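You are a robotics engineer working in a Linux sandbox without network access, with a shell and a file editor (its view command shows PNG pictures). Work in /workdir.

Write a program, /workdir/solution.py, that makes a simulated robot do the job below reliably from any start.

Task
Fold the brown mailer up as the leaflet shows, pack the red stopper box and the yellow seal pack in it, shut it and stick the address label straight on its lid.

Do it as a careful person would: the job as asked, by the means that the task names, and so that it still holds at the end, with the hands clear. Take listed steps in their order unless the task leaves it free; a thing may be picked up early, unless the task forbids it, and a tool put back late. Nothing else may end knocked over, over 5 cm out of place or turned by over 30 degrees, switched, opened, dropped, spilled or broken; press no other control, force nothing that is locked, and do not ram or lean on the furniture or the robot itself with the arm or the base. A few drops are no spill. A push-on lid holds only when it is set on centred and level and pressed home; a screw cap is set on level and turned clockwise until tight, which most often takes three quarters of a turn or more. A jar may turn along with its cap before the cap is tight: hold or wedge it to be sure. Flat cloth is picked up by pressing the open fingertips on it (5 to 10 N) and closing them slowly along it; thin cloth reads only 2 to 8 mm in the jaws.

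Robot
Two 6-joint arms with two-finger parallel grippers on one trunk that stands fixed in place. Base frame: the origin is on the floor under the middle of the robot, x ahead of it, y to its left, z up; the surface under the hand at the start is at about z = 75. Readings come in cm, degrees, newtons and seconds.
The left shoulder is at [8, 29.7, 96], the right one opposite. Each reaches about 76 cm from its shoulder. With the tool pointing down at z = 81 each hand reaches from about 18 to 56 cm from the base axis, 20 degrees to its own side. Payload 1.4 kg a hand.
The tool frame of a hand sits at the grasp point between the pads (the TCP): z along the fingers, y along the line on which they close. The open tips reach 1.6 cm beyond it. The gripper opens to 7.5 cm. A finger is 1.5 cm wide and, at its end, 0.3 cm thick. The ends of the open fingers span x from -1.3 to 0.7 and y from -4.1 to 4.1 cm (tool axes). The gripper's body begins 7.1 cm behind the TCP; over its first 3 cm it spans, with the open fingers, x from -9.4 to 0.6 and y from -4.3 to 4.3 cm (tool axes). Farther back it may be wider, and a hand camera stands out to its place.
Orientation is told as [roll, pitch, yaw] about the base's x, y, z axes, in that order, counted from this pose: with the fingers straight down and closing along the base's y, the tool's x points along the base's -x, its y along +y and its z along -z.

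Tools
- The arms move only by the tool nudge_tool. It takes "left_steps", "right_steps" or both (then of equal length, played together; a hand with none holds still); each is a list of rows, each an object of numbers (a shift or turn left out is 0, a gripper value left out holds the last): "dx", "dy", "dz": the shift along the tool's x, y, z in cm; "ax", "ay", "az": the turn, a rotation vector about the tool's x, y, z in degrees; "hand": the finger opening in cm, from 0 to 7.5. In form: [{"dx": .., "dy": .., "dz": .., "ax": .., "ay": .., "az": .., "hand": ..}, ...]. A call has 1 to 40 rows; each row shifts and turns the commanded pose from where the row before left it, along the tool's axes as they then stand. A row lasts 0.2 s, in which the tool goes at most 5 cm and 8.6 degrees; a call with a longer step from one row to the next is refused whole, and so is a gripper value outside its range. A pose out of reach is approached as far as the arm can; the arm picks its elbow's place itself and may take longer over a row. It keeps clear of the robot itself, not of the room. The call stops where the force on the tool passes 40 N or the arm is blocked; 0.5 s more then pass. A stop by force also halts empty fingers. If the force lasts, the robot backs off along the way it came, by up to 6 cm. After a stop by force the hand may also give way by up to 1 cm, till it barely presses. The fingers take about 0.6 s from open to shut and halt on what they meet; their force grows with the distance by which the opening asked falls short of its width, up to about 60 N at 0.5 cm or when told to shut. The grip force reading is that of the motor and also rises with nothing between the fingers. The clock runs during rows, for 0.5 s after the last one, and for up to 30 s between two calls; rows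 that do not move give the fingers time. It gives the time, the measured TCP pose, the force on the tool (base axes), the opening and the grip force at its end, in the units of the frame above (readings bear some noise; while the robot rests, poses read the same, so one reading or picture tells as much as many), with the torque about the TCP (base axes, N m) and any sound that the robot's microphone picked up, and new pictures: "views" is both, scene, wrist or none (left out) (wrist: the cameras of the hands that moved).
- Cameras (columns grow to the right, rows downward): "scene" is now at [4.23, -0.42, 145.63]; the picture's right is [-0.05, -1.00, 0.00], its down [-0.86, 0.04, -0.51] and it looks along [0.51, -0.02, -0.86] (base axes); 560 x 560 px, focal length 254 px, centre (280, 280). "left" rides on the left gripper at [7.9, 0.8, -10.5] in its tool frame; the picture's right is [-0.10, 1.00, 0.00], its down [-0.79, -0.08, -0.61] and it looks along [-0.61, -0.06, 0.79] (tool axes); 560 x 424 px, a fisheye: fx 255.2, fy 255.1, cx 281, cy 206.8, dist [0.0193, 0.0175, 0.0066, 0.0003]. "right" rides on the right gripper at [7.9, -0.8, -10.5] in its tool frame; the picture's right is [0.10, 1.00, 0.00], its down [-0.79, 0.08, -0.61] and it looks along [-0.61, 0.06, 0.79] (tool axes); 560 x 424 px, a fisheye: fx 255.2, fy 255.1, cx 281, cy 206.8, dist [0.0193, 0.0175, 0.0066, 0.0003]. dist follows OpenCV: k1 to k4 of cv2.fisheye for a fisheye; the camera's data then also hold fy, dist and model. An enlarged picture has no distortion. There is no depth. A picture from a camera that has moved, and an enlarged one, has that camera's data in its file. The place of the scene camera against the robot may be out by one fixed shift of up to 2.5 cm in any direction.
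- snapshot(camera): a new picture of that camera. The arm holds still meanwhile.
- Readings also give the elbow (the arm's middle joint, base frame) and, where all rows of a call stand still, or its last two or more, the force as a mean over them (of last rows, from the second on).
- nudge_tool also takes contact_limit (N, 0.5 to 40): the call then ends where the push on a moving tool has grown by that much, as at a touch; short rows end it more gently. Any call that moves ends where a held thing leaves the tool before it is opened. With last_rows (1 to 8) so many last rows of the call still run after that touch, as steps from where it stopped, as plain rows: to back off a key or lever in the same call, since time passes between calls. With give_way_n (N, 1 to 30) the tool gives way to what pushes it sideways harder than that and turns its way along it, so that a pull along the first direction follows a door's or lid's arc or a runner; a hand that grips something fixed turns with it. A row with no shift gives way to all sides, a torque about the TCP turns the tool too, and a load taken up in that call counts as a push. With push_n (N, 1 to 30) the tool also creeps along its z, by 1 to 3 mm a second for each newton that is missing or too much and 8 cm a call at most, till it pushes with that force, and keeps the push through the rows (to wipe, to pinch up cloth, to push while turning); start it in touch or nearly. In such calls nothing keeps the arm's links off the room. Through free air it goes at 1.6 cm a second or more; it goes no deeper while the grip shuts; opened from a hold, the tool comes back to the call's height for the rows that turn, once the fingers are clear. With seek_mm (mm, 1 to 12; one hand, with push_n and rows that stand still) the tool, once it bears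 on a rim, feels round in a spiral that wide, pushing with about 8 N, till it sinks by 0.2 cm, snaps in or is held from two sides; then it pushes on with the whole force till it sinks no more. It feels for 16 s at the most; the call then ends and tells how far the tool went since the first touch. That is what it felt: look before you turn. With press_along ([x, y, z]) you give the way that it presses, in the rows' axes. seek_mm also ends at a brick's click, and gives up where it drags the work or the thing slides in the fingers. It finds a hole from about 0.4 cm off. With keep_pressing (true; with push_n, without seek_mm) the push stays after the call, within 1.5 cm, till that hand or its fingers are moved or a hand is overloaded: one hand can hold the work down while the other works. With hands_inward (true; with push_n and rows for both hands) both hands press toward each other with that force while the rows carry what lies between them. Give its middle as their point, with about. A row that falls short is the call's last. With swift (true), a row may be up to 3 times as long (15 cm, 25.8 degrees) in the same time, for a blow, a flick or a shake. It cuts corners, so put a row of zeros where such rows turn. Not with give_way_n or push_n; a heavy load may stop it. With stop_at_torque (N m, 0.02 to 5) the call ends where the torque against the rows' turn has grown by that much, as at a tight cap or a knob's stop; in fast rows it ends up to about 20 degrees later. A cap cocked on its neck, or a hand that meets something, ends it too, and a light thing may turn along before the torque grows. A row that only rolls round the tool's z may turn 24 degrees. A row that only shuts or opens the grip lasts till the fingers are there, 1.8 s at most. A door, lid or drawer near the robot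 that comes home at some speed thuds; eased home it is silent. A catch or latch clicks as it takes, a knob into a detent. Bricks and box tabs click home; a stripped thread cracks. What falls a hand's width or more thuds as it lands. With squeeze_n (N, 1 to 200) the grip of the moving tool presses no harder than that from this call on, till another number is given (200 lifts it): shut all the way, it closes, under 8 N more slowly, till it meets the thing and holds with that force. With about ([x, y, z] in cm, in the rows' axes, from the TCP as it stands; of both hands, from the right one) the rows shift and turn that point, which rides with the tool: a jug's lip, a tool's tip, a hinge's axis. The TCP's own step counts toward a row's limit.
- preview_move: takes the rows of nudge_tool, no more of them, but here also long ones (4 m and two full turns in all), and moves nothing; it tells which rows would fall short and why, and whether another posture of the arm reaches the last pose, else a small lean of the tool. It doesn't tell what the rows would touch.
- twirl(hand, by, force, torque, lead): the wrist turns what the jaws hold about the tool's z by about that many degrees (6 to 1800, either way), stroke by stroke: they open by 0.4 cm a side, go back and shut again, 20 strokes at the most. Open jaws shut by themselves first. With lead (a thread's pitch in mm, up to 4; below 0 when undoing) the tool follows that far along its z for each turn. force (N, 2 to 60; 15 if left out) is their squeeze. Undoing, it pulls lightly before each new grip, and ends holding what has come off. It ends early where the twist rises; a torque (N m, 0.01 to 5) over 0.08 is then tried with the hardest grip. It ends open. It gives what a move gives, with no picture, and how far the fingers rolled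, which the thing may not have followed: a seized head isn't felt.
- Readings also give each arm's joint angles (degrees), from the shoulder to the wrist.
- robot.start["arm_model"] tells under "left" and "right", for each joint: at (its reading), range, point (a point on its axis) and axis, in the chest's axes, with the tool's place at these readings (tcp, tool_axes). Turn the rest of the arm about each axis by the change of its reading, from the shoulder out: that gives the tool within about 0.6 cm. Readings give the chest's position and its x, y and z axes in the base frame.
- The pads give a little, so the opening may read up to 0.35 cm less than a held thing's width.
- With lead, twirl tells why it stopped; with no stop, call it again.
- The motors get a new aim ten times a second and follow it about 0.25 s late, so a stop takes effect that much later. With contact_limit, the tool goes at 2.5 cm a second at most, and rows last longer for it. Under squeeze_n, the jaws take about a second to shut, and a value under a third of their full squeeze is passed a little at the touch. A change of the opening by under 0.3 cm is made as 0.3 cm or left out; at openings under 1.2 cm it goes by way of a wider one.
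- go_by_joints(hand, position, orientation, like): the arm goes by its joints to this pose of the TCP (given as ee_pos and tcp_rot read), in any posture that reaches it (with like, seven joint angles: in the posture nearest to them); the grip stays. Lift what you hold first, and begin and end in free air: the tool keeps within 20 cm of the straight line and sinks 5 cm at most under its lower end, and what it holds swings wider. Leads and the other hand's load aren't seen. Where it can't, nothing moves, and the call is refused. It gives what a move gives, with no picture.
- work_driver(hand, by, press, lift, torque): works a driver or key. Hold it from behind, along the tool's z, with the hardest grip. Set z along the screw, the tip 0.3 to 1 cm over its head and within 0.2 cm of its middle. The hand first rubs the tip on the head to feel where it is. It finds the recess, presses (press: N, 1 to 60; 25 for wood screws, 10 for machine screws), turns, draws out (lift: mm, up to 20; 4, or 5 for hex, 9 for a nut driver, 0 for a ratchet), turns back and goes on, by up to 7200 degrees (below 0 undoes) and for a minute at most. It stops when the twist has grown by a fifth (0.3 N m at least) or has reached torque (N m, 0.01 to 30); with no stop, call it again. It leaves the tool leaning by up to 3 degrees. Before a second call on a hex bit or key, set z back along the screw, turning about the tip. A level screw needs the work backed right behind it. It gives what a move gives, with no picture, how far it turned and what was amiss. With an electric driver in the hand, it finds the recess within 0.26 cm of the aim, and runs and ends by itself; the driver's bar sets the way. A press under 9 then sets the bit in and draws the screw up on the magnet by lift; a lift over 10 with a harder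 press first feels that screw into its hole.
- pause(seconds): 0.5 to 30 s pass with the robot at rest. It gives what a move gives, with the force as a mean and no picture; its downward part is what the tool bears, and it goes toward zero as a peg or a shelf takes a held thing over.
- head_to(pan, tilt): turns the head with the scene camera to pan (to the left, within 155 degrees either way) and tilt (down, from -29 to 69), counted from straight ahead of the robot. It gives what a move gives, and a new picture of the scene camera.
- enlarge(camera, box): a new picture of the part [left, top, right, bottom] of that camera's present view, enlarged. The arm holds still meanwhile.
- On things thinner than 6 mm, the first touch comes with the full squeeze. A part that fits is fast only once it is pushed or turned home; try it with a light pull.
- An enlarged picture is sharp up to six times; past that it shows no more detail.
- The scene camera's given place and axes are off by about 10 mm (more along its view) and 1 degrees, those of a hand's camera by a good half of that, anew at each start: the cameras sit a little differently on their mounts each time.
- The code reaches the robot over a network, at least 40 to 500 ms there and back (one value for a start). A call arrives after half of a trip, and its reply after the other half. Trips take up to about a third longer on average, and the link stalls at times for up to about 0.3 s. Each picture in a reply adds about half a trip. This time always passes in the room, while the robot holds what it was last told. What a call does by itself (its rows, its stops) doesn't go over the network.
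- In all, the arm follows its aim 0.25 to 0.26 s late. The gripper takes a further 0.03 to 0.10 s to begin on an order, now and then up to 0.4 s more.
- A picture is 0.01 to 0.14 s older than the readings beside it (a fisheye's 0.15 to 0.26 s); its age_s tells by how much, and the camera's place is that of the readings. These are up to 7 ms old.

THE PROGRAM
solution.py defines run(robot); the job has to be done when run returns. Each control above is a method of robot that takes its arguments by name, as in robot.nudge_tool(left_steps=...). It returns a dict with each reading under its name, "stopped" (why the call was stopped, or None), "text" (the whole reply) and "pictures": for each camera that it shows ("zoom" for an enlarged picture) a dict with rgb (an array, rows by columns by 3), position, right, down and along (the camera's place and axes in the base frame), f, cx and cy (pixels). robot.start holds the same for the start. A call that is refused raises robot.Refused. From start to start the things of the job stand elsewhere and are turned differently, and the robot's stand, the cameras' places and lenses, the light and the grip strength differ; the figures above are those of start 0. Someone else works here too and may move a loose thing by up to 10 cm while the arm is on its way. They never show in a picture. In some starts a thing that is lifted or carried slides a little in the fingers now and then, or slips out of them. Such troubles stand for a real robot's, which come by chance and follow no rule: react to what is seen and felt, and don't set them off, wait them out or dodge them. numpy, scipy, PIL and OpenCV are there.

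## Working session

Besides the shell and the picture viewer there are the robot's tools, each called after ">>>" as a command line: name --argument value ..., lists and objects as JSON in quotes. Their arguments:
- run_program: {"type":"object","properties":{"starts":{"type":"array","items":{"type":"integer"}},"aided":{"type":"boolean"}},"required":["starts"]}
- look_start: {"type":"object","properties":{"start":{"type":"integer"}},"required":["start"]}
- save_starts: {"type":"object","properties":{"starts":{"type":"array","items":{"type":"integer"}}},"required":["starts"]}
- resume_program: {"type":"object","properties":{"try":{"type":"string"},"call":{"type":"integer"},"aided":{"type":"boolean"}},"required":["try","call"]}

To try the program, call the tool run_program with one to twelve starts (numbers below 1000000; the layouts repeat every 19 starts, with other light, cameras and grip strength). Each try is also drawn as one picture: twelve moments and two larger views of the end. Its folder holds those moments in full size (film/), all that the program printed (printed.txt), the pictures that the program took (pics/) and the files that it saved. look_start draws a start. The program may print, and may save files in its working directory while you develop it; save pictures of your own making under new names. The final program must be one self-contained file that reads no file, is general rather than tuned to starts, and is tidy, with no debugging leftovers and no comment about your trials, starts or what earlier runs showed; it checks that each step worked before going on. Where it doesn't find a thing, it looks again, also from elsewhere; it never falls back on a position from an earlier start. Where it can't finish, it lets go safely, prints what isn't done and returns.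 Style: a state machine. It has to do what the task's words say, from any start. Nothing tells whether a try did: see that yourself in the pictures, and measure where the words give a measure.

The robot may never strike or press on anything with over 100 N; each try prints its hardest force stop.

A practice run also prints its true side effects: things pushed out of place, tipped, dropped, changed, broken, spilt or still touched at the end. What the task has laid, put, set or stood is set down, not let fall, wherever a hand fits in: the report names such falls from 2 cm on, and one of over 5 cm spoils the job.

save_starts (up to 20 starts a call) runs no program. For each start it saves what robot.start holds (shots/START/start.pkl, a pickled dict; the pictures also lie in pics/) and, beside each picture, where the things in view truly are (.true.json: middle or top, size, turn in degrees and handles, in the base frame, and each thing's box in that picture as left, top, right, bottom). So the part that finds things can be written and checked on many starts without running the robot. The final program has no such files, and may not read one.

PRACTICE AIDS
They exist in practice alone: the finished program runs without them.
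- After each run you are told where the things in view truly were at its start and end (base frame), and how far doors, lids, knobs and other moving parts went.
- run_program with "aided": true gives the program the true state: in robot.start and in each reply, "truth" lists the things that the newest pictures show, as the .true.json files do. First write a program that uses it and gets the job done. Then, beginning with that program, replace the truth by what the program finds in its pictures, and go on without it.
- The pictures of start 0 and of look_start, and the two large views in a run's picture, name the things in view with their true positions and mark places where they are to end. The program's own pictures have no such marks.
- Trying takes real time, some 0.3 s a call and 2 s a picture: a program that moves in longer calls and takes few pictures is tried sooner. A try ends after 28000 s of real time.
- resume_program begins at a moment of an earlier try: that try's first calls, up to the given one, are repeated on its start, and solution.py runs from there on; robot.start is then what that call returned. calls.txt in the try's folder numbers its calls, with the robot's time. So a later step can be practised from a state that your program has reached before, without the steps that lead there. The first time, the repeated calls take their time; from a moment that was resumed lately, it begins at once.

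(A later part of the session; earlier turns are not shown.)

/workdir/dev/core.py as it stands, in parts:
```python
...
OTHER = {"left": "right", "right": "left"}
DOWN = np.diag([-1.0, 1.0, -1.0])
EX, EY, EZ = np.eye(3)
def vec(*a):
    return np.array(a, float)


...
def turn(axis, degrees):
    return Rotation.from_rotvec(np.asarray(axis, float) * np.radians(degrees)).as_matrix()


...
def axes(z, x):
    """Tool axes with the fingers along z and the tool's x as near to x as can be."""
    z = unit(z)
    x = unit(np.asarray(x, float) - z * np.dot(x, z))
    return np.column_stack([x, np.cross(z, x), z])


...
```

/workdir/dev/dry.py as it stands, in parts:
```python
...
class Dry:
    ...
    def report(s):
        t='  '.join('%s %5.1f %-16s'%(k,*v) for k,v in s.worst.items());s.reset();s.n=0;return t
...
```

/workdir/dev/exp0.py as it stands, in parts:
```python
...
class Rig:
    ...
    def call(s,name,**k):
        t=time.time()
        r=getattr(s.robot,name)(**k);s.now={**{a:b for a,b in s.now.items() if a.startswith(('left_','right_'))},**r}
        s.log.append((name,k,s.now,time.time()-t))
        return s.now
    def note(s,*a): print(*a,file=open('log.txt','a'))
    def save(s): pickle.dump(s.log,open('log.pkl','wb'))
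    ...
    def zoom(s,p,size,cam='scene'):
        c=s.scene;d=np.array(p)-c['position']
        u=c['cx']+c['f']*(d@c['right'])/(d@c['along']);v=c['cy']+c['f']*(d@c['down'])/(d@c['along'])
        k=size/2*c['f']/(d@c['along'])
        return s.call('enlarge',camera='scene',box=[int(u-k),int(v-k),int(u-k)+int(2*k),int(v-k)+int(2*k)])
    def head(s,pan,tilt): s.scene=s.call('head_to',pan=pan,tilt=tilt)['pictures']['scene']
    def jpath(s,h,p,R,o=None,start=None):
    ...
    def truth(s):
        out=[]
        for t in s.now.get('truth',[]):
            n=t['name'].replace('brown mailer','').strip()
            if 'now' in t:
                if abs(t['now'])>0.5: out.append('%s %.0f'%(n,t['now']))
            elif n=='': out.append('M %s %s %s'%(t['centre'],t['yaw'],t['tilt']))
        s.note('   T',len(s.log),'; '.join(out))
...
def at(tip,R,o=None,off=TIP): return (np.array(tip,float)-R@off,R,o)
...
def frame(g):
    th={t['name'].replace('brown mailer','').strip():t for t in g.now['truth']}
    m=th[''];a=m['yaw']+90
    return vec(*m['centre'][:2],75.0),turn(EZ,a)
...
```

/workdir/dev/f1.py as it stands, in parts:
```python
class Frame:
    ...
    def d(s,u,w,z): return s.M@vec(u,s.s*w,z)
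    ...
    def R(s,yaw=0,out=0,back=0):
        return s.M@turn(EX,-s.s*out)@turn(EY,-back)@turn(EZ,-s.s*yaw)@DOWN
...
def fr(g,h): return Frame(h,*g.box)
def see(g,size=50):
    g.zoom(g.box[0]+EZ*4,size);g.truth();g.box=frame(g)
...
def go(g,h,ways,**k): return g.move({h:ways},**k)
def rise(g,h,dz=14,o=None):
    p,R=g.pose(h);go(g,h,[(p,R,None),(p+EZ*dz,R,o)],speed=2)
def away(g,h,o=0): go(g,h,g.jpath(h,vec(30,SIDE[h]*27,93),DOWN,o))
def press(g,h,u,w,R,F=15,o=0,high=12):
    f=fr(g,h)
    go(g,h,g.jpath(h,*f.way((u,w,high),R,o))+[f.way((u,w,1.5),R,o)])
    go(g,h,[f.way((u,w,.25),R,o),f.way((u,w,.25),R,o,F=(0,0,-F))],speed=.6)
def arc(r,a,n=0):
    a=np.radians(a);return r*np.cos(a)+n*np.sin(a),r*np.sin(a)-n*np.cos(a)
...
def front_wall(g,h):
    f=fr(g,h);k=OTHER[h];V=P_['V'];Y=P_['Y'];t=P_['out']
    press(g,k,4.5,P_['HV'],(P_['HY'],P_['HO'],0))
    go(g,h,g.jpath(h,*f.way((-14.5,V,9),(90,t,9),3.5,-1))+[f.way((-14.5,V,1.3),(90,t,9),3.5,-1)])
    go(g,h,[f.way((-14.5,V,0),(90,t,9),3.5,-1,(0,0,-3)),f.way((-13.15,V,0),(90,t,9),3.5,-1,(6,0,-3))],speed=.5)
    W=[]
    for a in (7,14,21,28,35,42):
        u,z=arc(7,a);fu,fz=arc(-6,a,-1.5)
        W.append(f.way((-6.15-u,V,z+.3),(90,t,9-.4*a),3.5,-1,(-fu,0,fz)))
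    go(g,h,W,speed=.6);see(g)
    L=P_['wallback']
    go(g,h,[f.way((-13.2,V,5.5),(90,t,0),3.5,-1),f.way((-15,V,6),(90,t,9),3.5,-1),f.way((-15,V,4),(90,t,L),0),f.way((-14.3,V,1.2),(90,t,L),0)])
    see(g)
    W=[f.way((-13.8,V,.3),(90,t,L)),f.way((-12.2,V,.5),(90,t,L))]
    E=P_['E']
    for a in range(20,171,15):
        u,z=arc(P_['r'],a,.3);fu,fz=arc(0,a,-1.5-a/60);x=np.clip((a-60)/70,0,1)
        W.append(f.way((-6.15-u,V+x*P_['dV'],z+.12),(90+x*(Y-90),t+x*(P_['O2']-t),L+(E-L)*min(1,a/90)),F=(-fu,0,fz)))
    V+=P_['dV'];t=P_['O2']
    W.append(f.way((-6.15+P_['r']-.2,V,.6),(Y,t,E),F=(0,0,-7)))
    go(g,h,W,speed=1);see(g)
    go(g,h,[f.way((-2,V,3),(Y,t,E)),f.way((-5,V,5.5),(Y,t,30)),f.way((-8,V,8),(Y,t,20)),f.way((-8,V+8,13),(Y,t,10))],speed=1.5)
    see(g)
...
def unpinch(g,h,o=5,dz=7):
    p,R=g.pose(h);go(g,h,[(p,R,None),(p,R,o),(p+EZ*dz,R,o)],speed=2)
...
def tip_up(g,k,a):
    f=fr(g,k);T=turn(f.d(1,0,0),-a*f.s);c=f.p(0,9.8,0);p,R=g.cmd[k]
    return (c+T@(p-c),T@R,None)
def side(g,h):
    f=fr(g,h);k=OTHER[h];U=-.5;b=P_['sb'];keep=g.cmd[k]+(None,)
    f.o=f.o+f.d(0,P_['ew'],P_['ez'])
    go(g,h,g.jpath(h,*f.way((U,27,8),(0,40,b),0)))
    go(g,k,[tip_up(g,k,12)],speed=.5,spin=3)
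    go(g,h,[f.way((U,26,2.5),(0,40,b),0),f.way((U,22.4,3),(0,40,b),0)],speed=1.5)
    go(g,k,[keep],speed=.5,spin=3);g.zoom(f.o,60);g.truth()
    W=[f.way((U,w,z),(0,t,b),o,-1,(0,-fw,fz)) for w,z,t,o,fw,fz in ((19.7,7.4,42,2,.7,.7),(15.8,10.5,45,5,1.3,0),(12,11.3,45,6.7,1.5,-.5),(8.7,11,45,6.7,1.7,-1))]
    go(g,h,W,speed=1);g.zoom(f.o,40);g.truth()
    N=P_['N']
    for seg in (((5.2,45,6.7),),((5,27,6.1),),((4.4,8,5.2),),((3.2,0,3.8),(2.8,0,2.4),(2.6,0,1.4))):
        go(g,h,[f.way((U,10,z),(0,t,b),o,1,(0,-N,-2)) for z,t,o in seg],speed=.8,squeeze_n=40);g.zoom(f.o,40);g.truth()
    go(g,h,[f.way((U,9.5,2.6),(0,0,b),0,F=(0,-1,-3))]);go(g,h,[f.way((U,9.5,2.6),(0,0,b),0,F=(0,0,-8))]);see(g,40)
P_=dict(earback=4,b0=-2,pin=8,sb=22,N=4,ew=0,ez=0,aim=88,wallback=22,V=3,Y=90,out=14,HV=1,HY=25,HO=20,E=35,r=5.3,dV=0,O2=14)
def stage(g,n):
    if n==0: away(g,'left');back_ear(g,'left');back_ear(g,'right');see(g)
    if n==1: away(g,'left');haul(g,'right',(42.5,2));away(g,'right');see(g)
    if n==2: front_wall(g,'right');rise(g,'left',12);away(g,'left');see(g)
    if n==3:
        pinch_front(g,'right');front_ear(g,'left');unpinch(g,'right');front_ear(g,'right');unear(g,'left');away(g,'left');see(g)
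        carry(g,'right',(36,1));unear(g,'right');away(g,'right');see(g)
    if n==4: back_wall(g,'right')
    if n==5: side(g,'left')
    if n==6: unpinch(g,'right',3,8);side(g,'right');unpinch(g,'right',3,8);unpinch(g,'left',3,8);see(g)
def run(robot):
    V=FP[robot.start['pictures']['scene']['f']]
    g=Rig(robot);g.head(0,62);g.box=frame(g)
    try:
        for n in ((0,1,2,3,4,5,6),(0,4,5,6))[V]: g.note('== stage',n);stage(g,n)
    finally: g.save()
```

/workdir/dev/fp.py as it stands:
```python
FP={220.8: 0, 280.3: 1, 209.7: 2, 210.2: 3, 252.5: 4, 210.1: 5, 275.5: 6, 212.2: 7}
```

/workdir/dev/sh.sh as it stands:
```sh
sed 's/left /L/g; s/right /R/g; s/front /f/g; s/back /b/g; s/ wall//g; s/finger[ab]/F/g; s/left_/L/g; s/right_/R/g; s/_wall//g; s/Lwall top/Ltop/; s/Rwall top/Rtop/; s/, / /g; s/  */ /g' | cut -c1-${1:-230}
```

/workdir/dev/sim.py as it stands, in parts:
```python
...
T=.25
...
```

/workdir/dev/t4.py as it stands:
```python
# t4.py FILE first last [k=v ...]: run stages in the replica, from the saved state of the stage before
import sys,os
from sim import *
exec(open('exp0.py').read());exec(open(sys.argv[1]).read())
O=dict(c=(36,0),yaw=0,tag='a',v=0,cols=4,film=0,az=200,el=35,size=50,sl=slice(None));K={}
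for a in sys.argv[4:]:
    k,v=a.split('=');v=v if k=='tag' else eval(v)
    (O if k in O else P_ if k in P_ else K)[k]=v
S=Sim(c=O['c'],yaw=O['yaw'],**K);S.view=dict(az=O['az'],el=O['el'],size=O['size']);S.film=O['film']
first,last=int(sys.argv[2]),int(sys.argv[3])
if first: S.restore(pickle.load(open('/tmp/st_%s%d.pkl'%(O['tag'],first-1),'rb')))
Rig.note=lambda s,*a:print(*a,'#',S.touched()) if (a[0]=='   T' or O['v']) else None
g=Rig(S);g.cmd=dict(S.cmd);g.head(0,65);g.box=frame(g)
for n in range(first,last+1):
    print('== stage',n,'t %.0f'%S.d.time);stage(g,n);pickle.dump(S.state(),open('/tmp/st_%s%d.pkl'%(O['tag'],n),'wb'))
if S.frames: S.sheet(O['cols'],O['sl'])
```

```bash
cd /workdir/dev; python - <<'E'
s=open('f1.py').read()
s=s.replace("go(g,h,[f.way((-14.5,V,0),(90,t,9),3.5,-1,(0,0,-3)),f.way((-13.15,V,0),(90,t,9),3.5,-1,(6,0,-3))],speed=.5)",
"go(g,h,[f.way((-14.3,V,0),(90,t,9),3.5,-1,(0,0,-5)),f.way((-13.15,V,0),(90,t,9),3.5,-1,(8,0,-11)),f.way((-13.15,V,0),(90,t,9),3.5,-1,(7,0,-3))],speed=.5)")
s=s.replace("fu,fz=arc(-6,a,-1.5)","fu,fz=arc(-7,a,-1.5)")
a=s.index('def side(');b=s.index('P_=dict')
s=s[:a]+'''def side(g,h):
    f=fr(g,h);k=OTHER[h];U=P_['U'];b=P_['sb'];keep=g.cmd[k]+(None,)
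    go(g,h,g.jpath(h,*f.way((U,27,8),(0,40,15),0)))
    go(g,k,[tip_up(g,k,12)],speed=.5,spin=3)
    go(g,h,[f.way((U,26,2.5),(0,40,15),0),f.way((U,22.4,3),(0,40,15),0)],speed=1.5)
    go(g,k,[keep],speed=.5,spin=3);see(g,60);f=fr(g,h);f.o=f.o+f.d(0,P_['ew'],P_['ez'])
    W=[f.way((U,w,z),(0,t,b),o,-1,(0,-fw,fz)) for w,z,t,o,fw,fz in ((19.7,7.4,42,2,.7,.7),(15.8,10.5,45,5,1.3,0),(12,11.3,45,6.7,1.5,-.5),(8.7,11,45,6.7,1.7,-1))]
    go(g,h,W,speed=1);g.zoom(f.o,40);g.truth()
    N=P_['N']
    for seg in (((5.2,45,6.7),),((5,27,6.1),),((4.4,8,5.2),),((3.2,0,3.8),(2.8,0,2.4),(2.6,0,1.4))):
        go(g,h,[f.way((U,10,z),(0,t,b),o,1,(0,-N,-2)) for z,t,o in seg],speed=.8,squeeze_n=40);g.zoom(f.o,40);g.truth()
    go(g,h,[f.way((U,9.5,2.6),(0,0,b),0,F=(0,-1,-3))]);go(g,h,[f.way((U,9.5,2.6),(0,0,b),0,F=(0,0,-8))]);see(g,40)
def thing(g,n): return [t for t in g.now['truth'] if t['name']==n][0]
def label_test(g,az,p):
    h='right';away(g,'left');go(g,h,g.jpath(h,vec(20,-50,97),DOWN,4.5));g.head(-35,55);t=thing(g,'address label');L=vec(*t['centre']);d=turn(EZ,t['yaw']+90)@EX
    def look(at,size=22):
        g.zoom(at,size);g.note('   label',[(x['centre'],x['yaw'],x['tilt'],x['size']) for x in g.now['truth'] if 'label' in x['name']])
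    look(L);z=turn(EZ,az)@d;lat=np.cross(EZ,z);R=turn(lat,p)@axes(z,lat);off=1.2*az/30;tip=L-d*2.95-np.cross(EZ,d)*off
    go(g,h,g.jpath(h,*at(tip-z*3+EZ*7,R,4.5))+[at(tip-z*3,R,4.5)]);go(g,h,[at(tip,R,4.5)],speed=1,views='wrist');look(L)
    go(g,h,[at(tip,R,0)],squeeze_n=15,views='wrist');look(L)
    go(g,h,[at(tip+EZ*2-d,R,0)],speed=.5);look(L);go(g,h,[at(tip+EZ*8-d*2,R,0)],speed=1,views='wrist');look(L+EZ*5)
    inhand=R.T@turn(lat,p)@np.c_[d,np.cross(EZ,d),EZ];g.head(0,62);o,M=g.box
    def way(q,far,lift,op=0):
        B=M@turn(EY,q);return at(o+M@vec(4.25-far,-1.75-off,.25+lift),B@inhand.T,op)
    go(g,h,g.jpath(h,*way(35,5.9,12))+[way(35,5.9,6)],views='wrist');look(o+EZ*4,26)
    go(g,h,[way(35,5.9,4.1)],speed=.5);look(o,26);go(g,h,[way(35,6.7,2.5),way(35,7.1,1)],speed=.5,views='wrist');look(o,26)
    press(g,'left',2,1.5,(40,30,0),F=6);look(o,26)
    go(g,h,[way(35,7.1,1.3,1.3)]);look(o,26);go(g,h,[way(35,10,1.3,1.3)],speed=.5);look(o,26);go(g,h,[way(35,11,8,1.3)],views='wrist');look(o,26)
    rise(g,'left',12);away(g,h);away(g,'left');look(o,26)
'''+s[b:]
s=s.replace("sb=22,","sb=32,U=-.5,")
a=s.index('def run(')
s=s[:a]+'''def run(robot):
    V=FP[robot.start['pictures']['scene']['f']]
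    g=Rig(robot);g.head(0,62);g.box=frame(g)
    try:
        if V==2: P_.update(U=-1.5,sb=28,out=8)
        if V>2: return label_test(g,*((0,30),(30,15),(35,35))[V-3])
        for n in ((0,1,2,3,4,5,6),(0,4,5,6))[V%2]: g.note('== stage',n);stage(g,n)
    finally: g.save()
'''
s=s.replace("if n==6: unpinch(g,'right',3,8);side(g,'right');unpinch(g,'right',3,8);unpinch(g,'left',3,8);see(g)","if n==6: unpinch(g,'right',3,8);side(g,'right');unpinch(g,'right',4,8);unpinch(g,'left',4,8);see(g)")
open('f1.py','w').write(s)
s=open('exp0.py').read()
s=s.replace("s.log.append((name,k,s.now,time.time()-t))","s.log.append((name,k,s.now,dict(s.cmd)))")
open('exp0.py','w').write(s)
E
python t4.py f1.py 2 6 tag=c yaw=5 | ./sh.sh 250 | grep -v "^==" | awk 'NR<3||NR>14' | sed 's/ M .*75..] / /'
cat > /tmp/d.py <<'E'
import sys;sys.path.insert(0,'/workdir/dev')
from dry import *
exec(open('exp0.py').read());exec(open('f1.py').read());Rig.note=lambda s,*a:None
thing=lambda g,n:dict(centre=[41,-39.5,82.5],yaw=-91)
for a in ((0,30),(30,15),(35,35)):
    S=Dry((36,0),5);g=Rig(S);g.head(0,65);g.box=frame(g);S.g=g;label_test(g,*a);print(S.report())
E
python /tmp/d.py
```

```text
 T 7 -89 0; fwall 40; Lbear 88; Rbear 87 # blank|LF 15 RF|table 19 front|RF 7
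 T 9 -89 0; fwall 14; Lbear 88; Rbear 87 # blank|LF 15 front|RF 6
 T 54 -91 1; fwall 87; bwall 89; Lfear 96; Lbear 88; Louter -1; Rfear 96; Rbear 91; Router 1 # RF|Rback_ear 16 RF|Rback_ear 18
 T 59 -91 2; fwall 87; bwall 89; Lfear 96; Lbear 88; Louter 12; Ltop 7; Linner 6; Rfear 96; Rbear 91; Router 2 # RF|Rback_ear 17 RF|Rback_ear 18 LF|Linner 1
 T 61 -91 0; fwall 87; bwall 88; Lfear 96; Lbear 88; Louter 68; Ltop 36; Linner 30; Rfear 96; Rbear 90 # RF|Rback_ear 18 RF|Rback_ear 17 LF|Linner 2 LF|Linner 2
 T 63 -92 0; fwall 87; bwall 88; Lfear 96; Lbear 90; Louter 91; Ltop 30; Linner 25; Rfear 96; Rbear 90 # RF|Rback_ear 20 RF|Rback_ear 20 LF|Linner 2 LF|Louter 6
 T 65 -92 0; fwall 87; bwall 88; Lfear 96; Lbear 90; Louter 91; Ltop 46; Linner 38; Rfear 96; Rbear 90 # RF|Rback_ear 21 RF|Rback_ear 19 LF|Louter 6 LF|Linner 2
 T 67 -92 0; fwall 87; bwall 88; Lfear 96; Lbear 90; Louter 91; Ltop 62; Linner 51; Rfear 96; Rbear 91 # RF|Rback_ear 11 RF|Rback_ear 10 LF|Louter 8 LF|Linner 4
 T 69 -92 0; fwall 87; bwall 88; Lfear 93; Lbear 89; Louter 90; Ltop 89; Linner 83; Rfear 96; Rbear 91 # RF|Rback_ear 9 RF|Rback_ear 9 LF|Louter 13 LF|Linner 5
 T 72 -92 0; fwall 87; bwall 88; Lfear 90; Lbear 89; Louter 89; Ltop 93; Linner 87; Rfear 96; Rbear 91 # RF|Rback_ear 23 RF|Rback_ear 24 LF|Louter 13 LF|Linner 10 CLICK|L1 LF|Louter 12 LF|Linner 10
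 T 78 -92 1; fwall 86; bwall 83; Lfear 89; Lbear 89; Louter 89; Ltop 90; Linner 90; Rfear 96; Rbear 87; Router 13; Rtop 7; Rinner 7 # RF|Rback_ear 9 RF|Rback_ear 9 LF|Louter 10 LF|Louter 13 LF|Linner 10 LF|Linner 11 RF|Rinner 1 RF|R
 T 80 -92 0; fwall 86; bwall 82; Lfear 89; Lbear 89; Louter 89; Ltop 89; Linner 91; Rfear 96; Rbear 87; Router 76; Rtop 30; Rinner 24 # LF|Louter 10 LF|Louter 13 LF|Linner 10 LF|Linner 10 RF|Rinner 2 RF|Rinner 2
 T 82 -91 0; fwall 86; bwall 82; Lfear 89; Lbear 89; Louter 89; Ltop 88; Linner 92; Rfear 99; Rbear 94; Router 91; Rtop 32; Rinner 26 # LF|Louter 9 LF|Louter 12 LF|Linner 10 LF|Linner 10 RF|Rinner 2 RF|Router 7
 T 84 -91 0; fwall 86; bwall 82; Lfear 89; Lbear 89; Louter 89; Ltop 88; Linner 92; Rfear 97; Rbear 93; Router 91; Rtop 48; Rinner 39 # LF|Louter 9 LF|Louter 11 LF|Linner 10 LF|Linner 10 RF|Router 8 RF|Rinner 2
 T 86 -91 0; fwall 86; bwall 82; Lfear 89; Lbear 89; Louter 89; Ltop 87; Linner 93; Rfear 98; Rbear 93; Router 91; Rtop 62; Rinner 51 # LF|Louter 9 LF|Louter 11 LF|Linner 10 LF|Linner 10 RF|Router 7 RF|Rinner 3
 T 88 -91 0; fwall 86; bwall 82; Lfear 89; Lbear 89; Louter 89; Ltop 87; Linner 93; Rfear 94; Rbear 91; Router 91; Rtop 84; Rinner 87 # LF|Louter 9 LF|Louter 11 LF|Linner 10 LF|Linner 10 RF|Router 12 RF|Rinner 6 RF|Router 8
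 T 91 -91 0; fwall 86; bwall 83; Lfear 89; Lbear 89; Louter 89; Ltop 88; Linner 92; Rfear 91; Rbear 90; Router 90; Rtop 86; Rinner 94 # LF|Louter 9 LF|Louter 11 LF|Linner 10 LF|Linner 10 RF|Router 10 RF|Router 12 RF|Rinner 10 CLICK|
 T 94 -91 0; fwall 86; bwall 83; Lfear 89; Lbear 89; Louter 89; Ltop 88; Linner 91; Rfear 89; Rbear 89; Router 89; Rtop 86; Rinner 93 # LF|Louter 10 LF|Louter 12 LF|Linner 10 LF|Linner 11 RF|Router 10 RF|Router 12 RF|Rinner 10 RF|Ri
reach -20.2 r q5@15           body  -3.1 r link-deck@14    arms   1.9 f2-f1@12        
reach -11.8 r q3@14           body  -4.4 r fore-deck@14    arms   2.7 f2-f1@12        
reach -15.4 r q3@14           body  -4.7 r fore-deck@14    arms   2.9 f2-f1@12        
```

```bash
cd /workdir/dev; sed -i "s/g.head(0,62);o,M=g.box$/g.head(0,62);o,M=g.box;o=o+M@vec(18,0,0);g.box=o,M/; s/press(g,'left',2,1.5,(40,30,0),F=6)/press(g,'left',2,.5,(0,35,25),F=6)/" f1.py; python /tmp/d.py; python dry.py f1.py 2 2 c='(41.7,2)' out=8;  cat core.py exp0.py fp.py f1.py > ../solution.py
```

```text
reach   5.2 r q5@15           body   1.4 r link-upper@3    arms  -5.3 cam-cam@12      
reach  13.6 r q4@3            body   1.5 r cam-deck@3      arms   2.1 f2-f1@12        
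reach  14.9 r q3@2            body   4.8 r cam-deck@3      arms   2.2 f2-f1@12        
(41.7, 2) 8 | st 2 reach  21.1 l q3@1            body   0.6 r b-deck@6        arms   2.0 b2-w2@5         
```

```bash
cd /workdir/dev; sed -i "s/press(g,'left',2,.5,(0,35,25),F=6)/press(g,'left',2,.5,(70,35,5),F=6)/" f1.py; python /tmp/d.py; cat core.py exp0.py fp.py f1.py > ../solution.py
```

```text
reach   5.2 r q5@15           body   1.4 r link-upper@3    arms   1.0 w2-f1@13        
reach  13.6 r q4@3            body   1.5 r cam-deck@3      arms   1.9 w2-f1@13        
reach  14.9 r q3@2            body   4.8 r cam-deck@3      arms   2.0 w2-f1@13        
```

>>> run_program --starts '[9,28,47,66,85,104]' --aided true

```text
start 9: the program ran to its end; ended at 169 s after 80 calls; force stops 0; side effects: none; picture: runs/021_start9/film.png
truly, at the start (base frame, cm): brown mailer middle [35.9, -0.1, 75.1], turned -85.0 degrees; red stopper box middle [49.5, 30.2, 76.4], turned 166.0 degrees; brown mailer inside top [36.3, 0.0, 75.3], turned -85.0 degrees; yellow seal pack middle [71.4, 25.8, 75.9], turned 138.0 degrees; address label middle [41.0, -39.5, 82.5], turned -91.0 degrees; brown mailer right front ear middle [27.5, -13.1, 75.1], turned to -0.0 degrees (shut 90.0, open 0.0); brown mailer right outer wall middle [37.1, -13.4, 75.1], turned to 0.0 degrees (shut 90.0, open 0.0); brown mailer front wall middle [26.2, -0.9, 75.1], turned to 0.0 degrees (shut 90.0, open 0.0); brown mailer right wall top middle [37.5, -17.3, 75.1], turned to 0.0 degrees (shut 90.0, open 0.0); brown mailer right inner wall middle [37.8, -21.1, 75.1], turned to 0.0 degrees (shut 90.0, open 0.0); brown mailer right back ear middle [46.5, -11.4, 75.1], turned to 0.0 degrees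 (shut 90.0, open 0.0); brown mailer back wall middle [45.5, 0.8, 75.1], turned to -0.0 degrees (shut 90.0, open 0.0); brown mailer left front ear middle [25.2, 11.3, 75.1], turned to -0.0 degrees (shut 90.0, open 0.0); brown mailer left outer wall middle [34.6, 13.3, 75.1], turned to 0.0 degrees (shut 90.0, open 0.0); brown mailer right lid wing middle [56.1, -9.6, 75.1], turned to 0.0 degrees (shut 90.0, open 0.0); brown mailer left back ear middle [44.3, 13.0, 75.1], turned to 0.0 degrees (shut 90.0, open 0.0)
truly, at the end (base frame, cm): brown mailer middle [41.6, 2.1, 75.2], turned -88.0 degrees; red stopper box middle [49.5, 30.2, 76.4], turned 166.0 degrees; brown mailer inside top [42.0, 2.1, 75.3], turned -88.0 degrees; yellow seal pack middle [71.4, 25.8, 75.9], turned 138.0 degrees; address label middle [41.0, -39.5, 82.5], turned -91.0 degrees; brown mailer left outer wall middle [41.2, 15.5, 75.2], turned to 0.0 degrees (shut 90.0, open 0.0); brown mailer left wall top middle [41.0, 19.4, 75.2], turned to 0.0 degrees (shut 90.0, open 0.0); brown mailer right back ear middle [51.5, -7.1, 77.9], turned to 88.8 degrees (shut 90.0, open 0.0); brown mailer left back ear middle [50.9, 11.9, 77.9], turned to 88.9 degrees (shut 90.0, open 0.0); brown mailer left inner wall middle [40.9, 23.2, 75.2], turned to 0.0 degrees (shut 90.0, open 0.0); brown mailer left front ear middle [31.6, 14.0, 75.2], turned to 0.0 degrees (shut 90.0, open 0.0); brown mailer right outer wall middle [42.0, -11.3, 75.2], turned to 0.2 degrees (shut 90.0, open 0.0); brown mailer right wall top middle [42.2, -15.2, 75.2], turned to 0.0 degrees (shut 90.0, open 0.0); brown mailer back wall middle [51.3, 2.4, 75.1], turned to -0.0 degrees (shut 90.0, open 0.0); brown mailer right inner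 wall middle [42.3, -19.0, 75.2], turned to 0.0 degrees (shut 90.0, open 0.0); brown mailer right lid wing middle [61.2, -8.6, 75.2], turned to 0.0 degrees (shut 90.0, open 0.0)
truly, parts that move: brown mailer right front ear turns from 90 (shut) to 0 (open) degrees: -0 at the start, -0 to 0.1 on the way, 0.1 at the end; brown mailer right outer wall turns from 90 (shut) to 0 (open) degrees: 0 at the start, 0 to 0.2 on the way, 0.2 at the end; brown mailer front wall turns from 90 (shut) to 0 (open) degrees: 0 at the start, 0 to 0.1 on the way, 0 at the end; brown mailer right wall top turns from 90 (shut) to 0 (open) degrees: 0 at the start, 0 to 0 on the way, 0 at the end; brown mailer right inner wall turns from 90 (shut) to 0 (open) degrees: 0 at the start, 0 to 0 on the way, 0 at the end; brown mailer right back ear turns from 90 (shut) to 0 (open) degrees: 0 at the start, 0 to 172 on the way, 88.8 at the end; brown mailer back wall turns from 90 (shut) to 0 (open) degrees: -0 at the start, -0.7 to -0 on the way, -0 at the end; brown mailer left front ear turns from 90 (shut) to 0 (open) degrees: -0 at the start, -0 to -0 on the way, 0 at the end
STOPPED 76 None ['row 19 (row 19: joint 4 at its end (1 is at the shoulder); short by 2.4 cm and 0.0 degrees)']
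STOPPED 77 None ['row 3 (row 3: joint 4 at its end (1 is at the shoulder); short by 2.3 cm and 1.0 degrees)']
STOPPED 80 None ['row 19 (row 19: joint 4 at its end (1 is at the shoulder); short by 2.3 cm and 0.0 degrees)']

start 28: the program ran to its end; ended at 116 s after 67 calls; force stops 0; side effects: sp mailer left side is still touched; sp mailer left inner is still touched; sp mailer right inner is still touched; picture: runs/021_start28/film.png
truly, at the start (base frame, cm): brown mailer middle [35.9, -0.1, 75.1], turned -85.0 degrees; red stopper box middle [49.5, 30.2, 76.4], turned 166.0 degrees; brown mailer inside top [36.3, 0.0, 75.3], turned -85.0 degrees; yellow seal pack middle [71.4, 25.8, 75.9], turned 138.0 degrees; address label middle [41.0, -39.5, 82.5], turned -91.0 degrees; brown mailer right front ear middle [27.5, -13.1, 75.1], turned to -0.0 degrees (shut 90.0, open 0.0); brown mailer right outer wall middle [37.1, -13.4, 75.1], turned to 0.0 degrees (shut 90.0, open 0.0); brown mailer right wall top middle [37.5, -17.3, 75.1], turned to 0.0 degrees (shut 90.0, open 0.0); brown mailer right inner wall middle [37.8, -21.1, 75.1], turned to 0.0 degrees (shut 90.0, open 0.0); brown mailer front wall middle [26.2, -0.9, 75.1], turned to 0.0 degrees (shut 90.0, open 0.0); brown mailer right back ear middle [46.5, -11.4, 75.1], turned to 0.0 degrees (shut 90.0, open 0.0); brown mailer back wall middle [45.5, 0.8, 75.1], turned to -0.0 degrees (shut 90.0, open 0.0); brown mailer left front ear middle [25.2, 11.3, 75.1], turned to -0.0 degrees (shut 90.0, open 0.0); brown mailer right lid wing middle [56.1, -9.6, 75.1], turned to 0.0 degrees (shut 90.0, open 0.0); brown mailer left outer wall middle [34.6, 13.3, 75.1], turned to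 0.0 degrees (shut 90.0, open 0.0); brown mailer lid middle [55.0, 1.7, 75.1], turned to -0.0 degrees (shut 90.0, open 0.0)
truly, at the end (base frame, cm): brown mailer middle [32.4, 0.4, 75.1], turned -96.0 degrees; red stopper box middle [49.5, 30.2, 76.4], turned 166.0 degrees; brown mailer inside top [32.8, 0.3, 75.3], turned -96.0 degrees; yellow seal pack middle [71.4, 25.8, 75.9], turned 138.0 degrees; address label middle [41.0, -39.5, 82.5], turned -91.0 degrees; brown mailer left inner wall middle [33.3, 9.5, 79.0], turned to 108.3 degrees (shut 90.0, open 0.0); brown mailer left outer wall middle [33.4, 10.1, 78.7], turned to 90.3 degrees (shut 90.0, open 0.0); brown mailer left wall top middle [33.3, 9.8, 82.4], turned to 71.9 degrees (shut 90.0, open 0.0); brown mailer left back ear middle [37.1, 9.5, 78.9], turned to 90.0 degrees (shut 90.0, open 0.0); brown mailer right inner wall middle [30.7, -17.3, 82.9], turned to 9.3 degrees (shut 90.0, open 0.0); brown mailer right wall top middle [30.9, -15.2, 79.7], turned to 10.2 degrees (shut 90.0, open 0.0); brown mailer right outer wall middle [31.2, -12.2, 77.3], turned to 37.6 degrees (shut 90.0, open 0.0); brown mailer back wall middle [39.0, -0.3, 78.7], turned to 83.1 degrees (shut 90.0, open 0.0); brown mailer left lid wing middle [41.2, 10.9, 88.2], turned to 0.5 degrees (shut 90.0, open 0.0); brown mailer left front ear middle [24.1, 13.5, 75.2], turned to 1.3 degrees (shut 90.0, open 0.0); brown mailer right back ear middle [35.3, -9.4, 78.9], turned to 90.5 degrees (shut 90.0, open 0.0)
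truly, parts that move: brown mailer right front ear turns from 90 (shut) to 0 (open) degrees: -0 at the start, -0 to 9.7 on the way, 1.2 at the end; brown mailer right outer wall turns from 90 (shut) to 0 (open) degrees: 0 at the start, -0.4 to 37.6 on the way, 37.6 at the end; brown mailer right wall top turns from 90 (shut) to 0 (open) degrees: 0 at the start, 0 to 10.3 on the way, 10.2 at the end; brown mailer right inner wall turns from 90 (shut) to 0 (open) degrees: 0 at the start, 0 to 9.6 on the way, 9.3 at the end; brown mailer front wall turns from 90 (shut) to 0 (open) degrees: 0 at the start, 0 to 0.2 on the way, 0.2 at the end; brown mailer right back ear turns from 90 (shut) to 0 (open) degrees: 0 at the start, 0 to 172 on the way, 90.5 at the end; brown mailer back wall turns from 90 (shut) to 0 (open) degrees: -0 at the start, -0.2 to 88.1 on the way, 83.1 at the end; brown mailer left front ear turns from 90 (shut) to 0 (open) degrees: -0 at the start, -0 to 9.4 on the way, 1.3 at the end
STOPPED 57 None ["row 1 (row 1: the arm would meet the robot's body; short by 0.7 cm and 1.0 degrees)"]
STOPPED 65 None ["row 6 (row 6: the arm would meet the robot's body; short by 0.8 cm and 3.0 degrees)"]
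STOPPED 67 None ["row 1 (row 1: the arm would meet the robot's body; short by 0.5 cm and 0.0 degrees)"]

start 47: the program ran to its end; ended at 172 s after 80 calls; force stops 0; side effects: none; picture: runs/021_start47/film.png
truly, at the start (base frame, cm): brown mailer middle [35.9, -0.1, 75.1], turned -85.0 degrees; red stopper box middle [49.5, 30.2, 76.4], turned 166.0 degrees; brown mailer inside top [36.3, 0.0, 75.3], turned -85.0 degrees; yellow seal pack middle [71.4, 25.8, 75.9], turned 138.0 degrees; address label middle [40.9, -39.5, 82.5], turned -91.0 degrees; brown mailer left inner wall middle [33.9, 21.0, 75.1], turned to 0.0 degrees (shut 90.0, open 0.0); brown mailer left wall top middle [34.3, 17.1, 75.1], turned to 0.0 degrees (shut 90.0, open 0.0); brown mailer right front ear middle [27.5, -13.2, 75.1], turned to -0.0 degrees (shut 90.0, open 0.0); brown mailer right outer wall middle [37.1, -13.4, 75.1], turned to 0.0 degrees (shut 90.0, open 0.0); brown mailer left outer wall middle [34.6, 13.3, 75.1], turned to 0.0 degrees (shut 90.0, open 0.0); brown mailer front wall middle [26.2, -1.0, 75.1], turned to 0.0 degrees (shut 90.0, open 0.0); brown mailer right wall top middle [37.5, -17.3, 75.1], turned to 0.0 degrees (shut 90.0, open 0.0); brown mailer left front ear middle [25.2, 11.3, 75.1], turned to -0.0 degrees (shut 90.0, open 0.0); brown mailer left back ear middle [44.3, 13.0, 75.1], turned to 0.0 degrees (shut 90.0, open 0.0); brown mailer right inner wall middle [37.8, -21.1, 75.1], turned to 0.0 degrees (shut 90.0, open 0.0); brown mailer right back ear middle [46.5, -11.4, 75.1], turned to 0.0 degrees (shut 90.0, open 0.0)
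truly, at the end (base frame, cm): brown mailer middle [41.9, 2.1, 75.1], turned -88.0 degrees; red stopper box middle [49.5, 30.2, 76.4], turned 166.0 degrees; brown mailer inside top [42.3, 2.1, 75.3], turned -88.0 degrees; yellow seal pack middle [71.4, 25.8, 75.9], turned 138.0 degrees; address label middle [40.9, -39.5, 82.5], turned -91.0 degrees; brown mailer left outer wall middle [41.5, 15.5, 75.2], turned to 0.1 degrees (shut 90.0, open 0.0); brown mailer left wall top middle [41.4, 19.4, 75.2], turned to 0.0 degrees (shut 90.0, open 0.0); brown mailer right back ear middle [51.7, -7.1, 77.9], turned to 88.9 degrees (shut 90.0, open 0.0); brown mailer left inner wall middle [41.3, 23.2, 75.2], turned to 0.0 degrees (shut 90.0, open 0.0); brown mailer left front ear middle [32.0, 14.1, 75.2], turned to 0.1 degrees (shut 90.0, open 0.0); brown mailer left back ear middle [51.1, 12.1, 77.9], turned to 84.7 degrees (shut 90.0, open 0.0); brown mailer right outer wall middle [42.2, -11.3, 75.2], turned to 0.1 degrees (shut 90.0, open 0.0); brown mailer right wall top middle [42.4, -15.2, 75.2], turned to 0.0 degrees (shut 90.0, open 0.0); brown mailer back wall middle [51.6, 2.4, 75.1], turned to 0.0 degrees (shut 90.0, open 0.0); brown mailer right lid wing middle [61.5, -8.7, 75.2], turned to 0.1 degrees (shut 90.0, open 0.0); brown mailer right inner wall middle [42.5, -19.0, 75.2], turned to 0.0 degrees (shut 90.0, open 0.0)
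truly, parts that move: brown mailer left inner wall turns from 90 (shut) to 0 (open) degrees: 0 at the start, 0 to 0 on the way, 0 at the end; brown mailer left wall top turns from 90 (shut) to 0 (open) degrees: 0 at the start, 0 to 0.1 on the way, 0 at the end; brown mailer right front ear turns from 90 (shut) to 0 (open) degrees: -0 at the start, -0 to 0.1 on the way, 0.1 at the end; brown mailer right outer wall turns from 90 (shut) to 0 (open) degrees: 0 at the start, -0.1 to 0.1 on the way, 0.1 at the end; brown mailer left outer wall turns from 90 (shut) to 0 (open) degrees: 0 at the start, -0.1 to 0.1 on the way, 0.1 at the end; brown mailer front wall turns from 90 (shut) to 0 (open) degrees: 0 at the start, 0 to 0.2 on the way, 0 at the end; brown mailer right wall top turns from 90 (shut) to 0 (open) degrees: 0 at the start, 0 to 0 on the way, 0 at the end; brown mailer left front ear turns from 90 (shut) to 0 (open) degrees: -0 at the start, -0 to 0.1 on the way, 0.1 at the end
STOPPED 76 None ['row 19 (row 19: joint 4 at its end (1 is at the shoulder); short by 2.4 cm and 0.0 degrees)']
STOPPED 77 None ['row 2 (row 2: joint 4 at its end (1 is at the shoulder); short by 2.4 cm and 1.0 degrees)']
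STOPPED 80 None ['row 19 (row 19: joint 4 at its end (1 is at the shoulder); short by 1.4 cm and 0.0 degrees)']

start 66: the program ran to its end; ended at 59 s after 34 calls; force stops 0; side effects: none; picture: runs/021_start66/film.png
truly, at the start (base frame, cm): brown mailer middle [35.9, -0.1, 75.1], turned -85.0 degrees; red stopper box middle [49.5, 30.2, 76.4], turned 166.0 degrees; brown mailer inside top [36.3, 0.0, 75.3], turned -85.0 degrees; yellow seal pack middle [71.4, 25.8, 75.9], turned 138.0 degrees; address label middle [41.0, -39.5, 82.5], turned -91.0 degrees; brown mailer right front ear middle [27.5, -13.1, 75.1], turned to -0.0 degrees (shut 90.0, open 0.0); brown mailer front wall middle [26.2, -0.9, 75.1], turned to 0.0 degrees (shut 90.0, open 0.0); brown mailer right outer wall middle [37.1, -13.4, 75.1], turned to 0.0 degrees (shut 90.0, open 0.0); brown mailer right wall top middle [37.5, -17.3, 75.1], turned to 0.0 degrees (shut 90.0, open 0.0); brown mailer right inner wall middle [37.8, -21.1, 75.1], turned to 0.0 degrees (shut 90.0, open 0.0); brown mailer left front ear middle [25.2, 11.3, 75.1], turned to -0.0 degrees (shut 90.0, open 0.0); brown mailer right back ear middle [46.5, -11.4, 75.1], turned to 0.0 degrees (shut 90.0, open 0.0); brown mailer back wall middle [45.5, 0.8, 75.1], turned to -0.0 degrees (shut 90.0, open 0.0); brown mailer left outer wall middle [34.6, 13.3, 75.1], turned to 0.0 degrees (shut 90.0, open 0.0); brown mailer left wall top middle [34.3, 17.2, 75.1], turned to 0.0 degrees (shut 90.0, open 0.0); brown mailer left back ear middle [44.3, 13.0, 75.1], turned to 0.0 degrees (shut 90.0, open 0.0)
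truly, at the end (base frame, cm): brown mailer middle [35.8, 0.0, 75.2], turned -85.0 degrees; red stopper box middle [49.5, 30.2, 76.4], turned 166.0 degrees; brown mailer inside top [36.2, 0.0, 75.3], turned -85.0 degrees; yellow seal pack middle [71.4, 25.8, 75.9], turned 138.0 degrees; address label middle [54.2, -0.3, 75.4], turned -85.0 degrees; brown mailer left inner wall middle [33.9, 21.0, 75.2], turned to -0.0 degrees (shut 90.0, open 0.0); brown mailer right inner wall middle [37.8, -21.1, 75.2], turned to 0.0 degrees (shut 90.0, open 0.0); brown mailer left wall top middle [34.3, 17.2, 75.2], turned to -0.0 degrees (shut 90.0, open 0.0); brown mailer right wall top middle [37.4, -17.2, 75.2], turned to 0.0 degrees (shut 90.0, open 0.0); brown mailer right front ear middle [27.4, -13.1, 75.2], turned to 0.0 degrees (shut 90.0, open 0.0); brown mailer left outer wall middle [34.6, 13.3, 75.2], turned to 0.0 degrees (shut 90.0, open 0.0); brown mailer right outer wall middle [37.1, -13.4, 75.2], turned to -0.0 degrees (shut 90.0, open 0.0); brown mailer left front ear middle [25.2, 11.3, 75.1], turned to 0.0 degrees (shut 90.0, open 0.0); label feeder middle [45.0, -39.6, 78.7], turned -91.0 degrees; brown mailer left back ear middle [44.2, 13.0, 75.2], turned to 0.0 degrees (shut 90.0, open 0.0); brown mailer right back ear middle [46.5, -11.4, 75.2], turned to 0.0 degrees (shut 90.0, open 0.0)
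truly, parts that move: brown mailer right front ear turns from 90 (shut) to 0 (open) degrees: -0 at the start, -0 to -0 on the way, 0 at the end; brown mailer front wall turns from 90 (shut) to 0 (open) degrees: 0 at the start, 0 to 0 on the way, 0 at the end; brown mailer right outer wall turns from 90 (shut) to 0 (open) degrees: 0 at the start, 0 to 0 on the way, -0 at the end; brown mailer right wall top turns from 90 (shut) to 0 (open) degrees: 0 at the start, 0 to 0 on the way, 0 at the end; brown mailer right inner wall turns from 90 (shut) to 0 (open) degrees: 0 at the start, 0 to 0 on the way, 0 at the end; brown mailer left front ear turns from 90 (shut) to 0 (open) degrees: -0 at the start, -0 to -0 on the way, 0 at the end; brown mailer right back ear turns from 90 (shut) to 0 (open) degrees: 0 at the start, 0 to 0 on the way, 0 at the end; brown mailer back wall turns from 90 (shut) to 0 (open) degrees: -0 at the start, -0 to -0 on the way, -0 at the end

start 85: the program ran to its end; ended at 54 s after 34 calls; force stops 0; side effects: none; picture: runs/021_start85/film.png
truly, at the start (base frame, cm): brown mailer middle [35.9, -0.1, 75.1], turned -85.0 degrees; red stopper box middle [49.5, 30.2, 76.4], turned 166.0 degrees; brown mailer inside top [36.3, 0.0, 75.3], turned -85.0 degrees; yellow seal pack middle [71.4, 25.8, 75.9], turned 138.0 degrees; address label middle [41.0, -39.5, 82.5], turned -91.0 degrees; brown mailer right front ear middle [27.5, -13.1, 75.1], turned to -0.0 degrees (shut 90.0, open 0.0); brown mailer left outer wall middle [34.6, 13.3, 75.1], turned to 0.0 degrees (shut 90.0, open 0.0); brown mailer left wall top middle [34.3, 17.2, 75.1], turned to 0.0 degrees (shut 90.0, open 0.0); brown mailer left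 front ear middle [25.2, 11.3, 75.1], turned to -0.0 degrees (shut 90.0, open 0.0); brown mailer right outer wall middle [37.1, -13.4, 75.1], turned to 0.0 degrees (shut 90.0, open 0.0); brown mailer right wall top middle [37.5, -17.3, 75.1], turned to 0.0 degrees (shut 90.0, open 0.0); brown mailer left inner wall middle [33.9, 21.0, 75.1], turned to 0.0 degrees (shut 90.0, open 0.0); brown mailer right inner wall middle [37.8, -21.1, 75.1], turned to 0.0 degrees (shut 90.0, open 0.0); brown mailer front wall middle [26.2, -0.9, 75.1], turned to 0.0 degrees (shut 90.0, open 0.0); brown mailer left back ear middle [44.3, 13.0, 75.1], turned to 0.0 degrees (shut 90.0, open 0.0); brown mailer right back ear middle [46.5, -11.4, 75.1], turned to 0.0 degrees (shut 90.0, open 0.0)
truly, at the end (base frame, cm): brown mailer middle [35.9, -0.1, 75.2], turned -85.0 degrees; red stopper box middle [49.5, 30.2, 76.4], turned 166.0 degrees; brown mailer inside top [36.3, 0.0, 75.3], turned -85.0 degrees; yellow seal pack middle [71.4, 25.8, 75.9], turned 138.0 degrees; address label middle [53.9, -0.1, 75.3], turned -84.0 degrees; brown mailer left inner wall middle [33.9, 21.0, 75.2], turned to -0.0 degrees (shut 90.0, open 0.0); brown mailer right inner wall middle [37.8, -21.1, 75.2], turned to 0.0 degrees (shut 90.0, open 0.0); brown mailer left wall top middle [34.3, 17.2, 75.2], turned to -0.0 degrees (shut 90.0, open 0.0); brown mailer right wall top middle [37.5, -17.3, 75.2], turned to -0.0 degrees (shut 90.0, open 0.0); brown mailer right front ear middle [27.5, -13.1, 75.1], turned to -0.0 degrees (shut 90.0, open 0.0); brown mailer left outer wall middle [34.6, 13.3, 75.2], turned to 0.0 degrees (shut 90.0, open 0.0); brown mailer right outer wall middle [37.1, -13.4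, 75.2], turned to -0.0 degrees (shut 90.0, open 0.0); brown mailer left front ear middle [25.2, 11.3, 75.1], turned to 0.0 degrees (shut 90.0, open 0.0); label feeder middle [45.0, -39.6, 78.7], turned -91.0 degrees; brown mailer left back ear middle [44.3, 13.0, 75.2], turned to 0.0 degrees (shut 90.0, open 0.0); brown mailer right back ear middle [46.5, -11.4, 75.2], turned to 0.0 degrees (shut 90.0, open 0.0)
truly, parts that move: brown mailer right front ear turns from 90 (shut) to 0 (open) degrees: -0 at the start, -0 to -0 on the way, -0 at the end; brown mailer left outer wall turns from 90 (shut) to 0 (open) degrees: 0 at the start, 0 to 0 on the way, 0 at the end; brown mailer left wall top turns from 90 (shut) to 0 (open) degrees: 0 at the start, 0 to 0 on the way, -0 at the end; brown mailer left front ear turns from 90 (shut) to 0 (open) degrees: -0 at the start, -0 to -0 on the way, 0 at the end; brown mailer right outer wall turns from 90 (shut) to 0 (open) degrees: 0 at the start, 0 to 0 on the way, -0 at the end; brown mailer right wall top turns from 90 (shut) to 0 (open) degrees: 0 at the start, 0 to 0 on the way, -0 at the end; brown mailer left inner wall turns from 90 (shut) to 0 (open) degrees: 0 at the start, 0 to 0 on the way, -0 at the end; brown mailer right inner wall turns from 90 (shut) to 0 (open) degrees: 0 at the start, 0 to 0 on the way, 0 at the end

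start 104: the program ran to its end; ended at 69 s after 34 calls; force stops 0; side effects: none; picture: runs/021_start104/film.png
truly, at the start (base frame, cm): brown mailer middle [35.9, -0.1, 75.1], turned -85.0 degrees; red stopper box middle [49.5, 30.2, 76.4], turned 166.0 degrees; brown mailer inside top [36.3, 0.0, 75.3], turned -85.0 degrees; yellow seal pack middle [71.4, 25.8, 75.9], turned 138.0 degrees; address label middle [40.9, -39.5, 82.5], turned -91.0 degrees; brown mailer left inner wall middle [33.9, 21.0, 75.1], turned to 0.0 degrees (shut 90.0, open 0.0); brown mailer left wall top middle [34.3, 17.1, 75.1], turned to 0.0 degrees (shut 90.0, open 0.0); brown mailer right front ear middle [27.5, -13.2, 75.1], turned to -0.0 degrees (shut 90.0, open 0.0); brown mailer right outer wall middle [37.1, -13.4, 75.1], turned to 0.0 degrees (shut 90.0, open 0.0); brown mailer left outer wall middle [34.6, 13.3, 75.1], turned to 0.0 degrees (shut 90.0, open 0.0); brown mailer right wall top middle [37.5, -17.3, 75.1], turned to 0.0 degrees (shut 90.0, open 0.0); brown mailer front wall middle [26.2, -1.0, 75.1], turned to 0.0 degrees (shut 90.0, open 0.0); brown mailer left front ear middle [25.2, 11.3, 75.1], turned to -0.0 degrees (shut 90.0, open 0.0); brown mailer right inner wall middle [37.8, -21.1, 75.1], turned to 0.0 degrees (shut 90.0, open 0.0); brown mailer left back ear middle [44.3, 13.0, 75.1], turned to 0.0 degrees (shut 90.0, open 0.0); brown mailer right back ear middle [46.5, -11.4, 75.1], turned to 0.0 degrees (shut 90.0, open 0.0)
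truly, at the end (base frame, cm): brown mailer middle [35.9, -0.1, 75.2], turned -85.0 degrees; red stopper box middle [49.5, 30.2, 76.4], turned 166.0 degrees; brown mailer inside top [36.3, 0.0, 75.3], turned -85.0 degrees; yellow seal pack middle [71.4, 25.8, 75.9], turned 138.0 degrees; address label middle [53.6, 0.0, 75.3], turned -79.0 degrees; brown mailer left inner wall middle [33.9, 21.0, 75.2], turned to -0.0 degrees (shut 90.0, open 0.0); brown mailer right inner wall middle [37.8, -21.1, 75.2], turned to -0.0 degrees (shut 90.0, open 0.0); brown mailer left wall top middle [34.3, 17.2, 75.2], turned to -0.0 degrees (shut 90.0, open 0.0); brown mailer right wall top middle [37.4, -17.3, 75.2], turned to -0.0 degrees (shut 90.0, open 0.0); brown mailer right front ear middle [27.5, -13.1, 75.2], turned to 0.0 degrees (shut 90.0, open 0.0); brown mailer left outer wall middle [34.6, 13.3, 75.2], turned to 0.0 degrees (shut 90.0, open 0.0); brown mailer right outer wall middle [37.1, -13.4, 75.2], turned to 0.0 degrees (shut 90.0, open 0.0); brown mailer left front ear middle [25.2, 11.3, 75.2], turned to 0.0 degrees (shut 90.0, open 0.0); label feeder middle [45.0, -39.6, 78.7], turned -91.0 degrees; brown mailer left back ear middle [44.3, 13.0, 75.2], turned to 0.0 degrees (shut 90.0, open 0.0); brown mailer right back ear middle [46.5, -11.4, 75.2], turned to 0.0 degrees (shut 90.0, open 0.0)
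truly, parts that move: brown mailer left inner wall turns from 90 (shut) to 0 (open) degrees: 0 at the start, 0 to 0 on the way, -0 at the end; brown mailer left wall top turns from 90 (shut) to 0 (open) degrees: 0 at the start, 0 to 0 on the way, -0 at the end; brown mailer right front ear turns from 90 (shut) to 0 (open) degrees: -0 at the start, -0 to -0 on the way, 0 at the end; brown mailer right outer wall turns from 90 (shut) to 0 (open) degrees: 0 at the start, 0 to 0 on the way, 0 at the end; brown mailer left outer wall turns from 90 (shut) to 0 (open) degrees: 0 at the start, 0 to 0 on the way, 0 at the end; brown mailer right wall top turns from 90 (shut) to 0 (open) degrees: 0 at the start, 0 to 0 on the way, -0 at the end; brown mailer front wall turns from 90 (shut) to 0 (open) degrees: 0 at the start, 0 to 0 on the way, 0 at the end; brown mailer left front ear turns from 90 (shut) to 0 (open) degrees: -0 at the start, -0 to -0 on the way, 0 at the end
```

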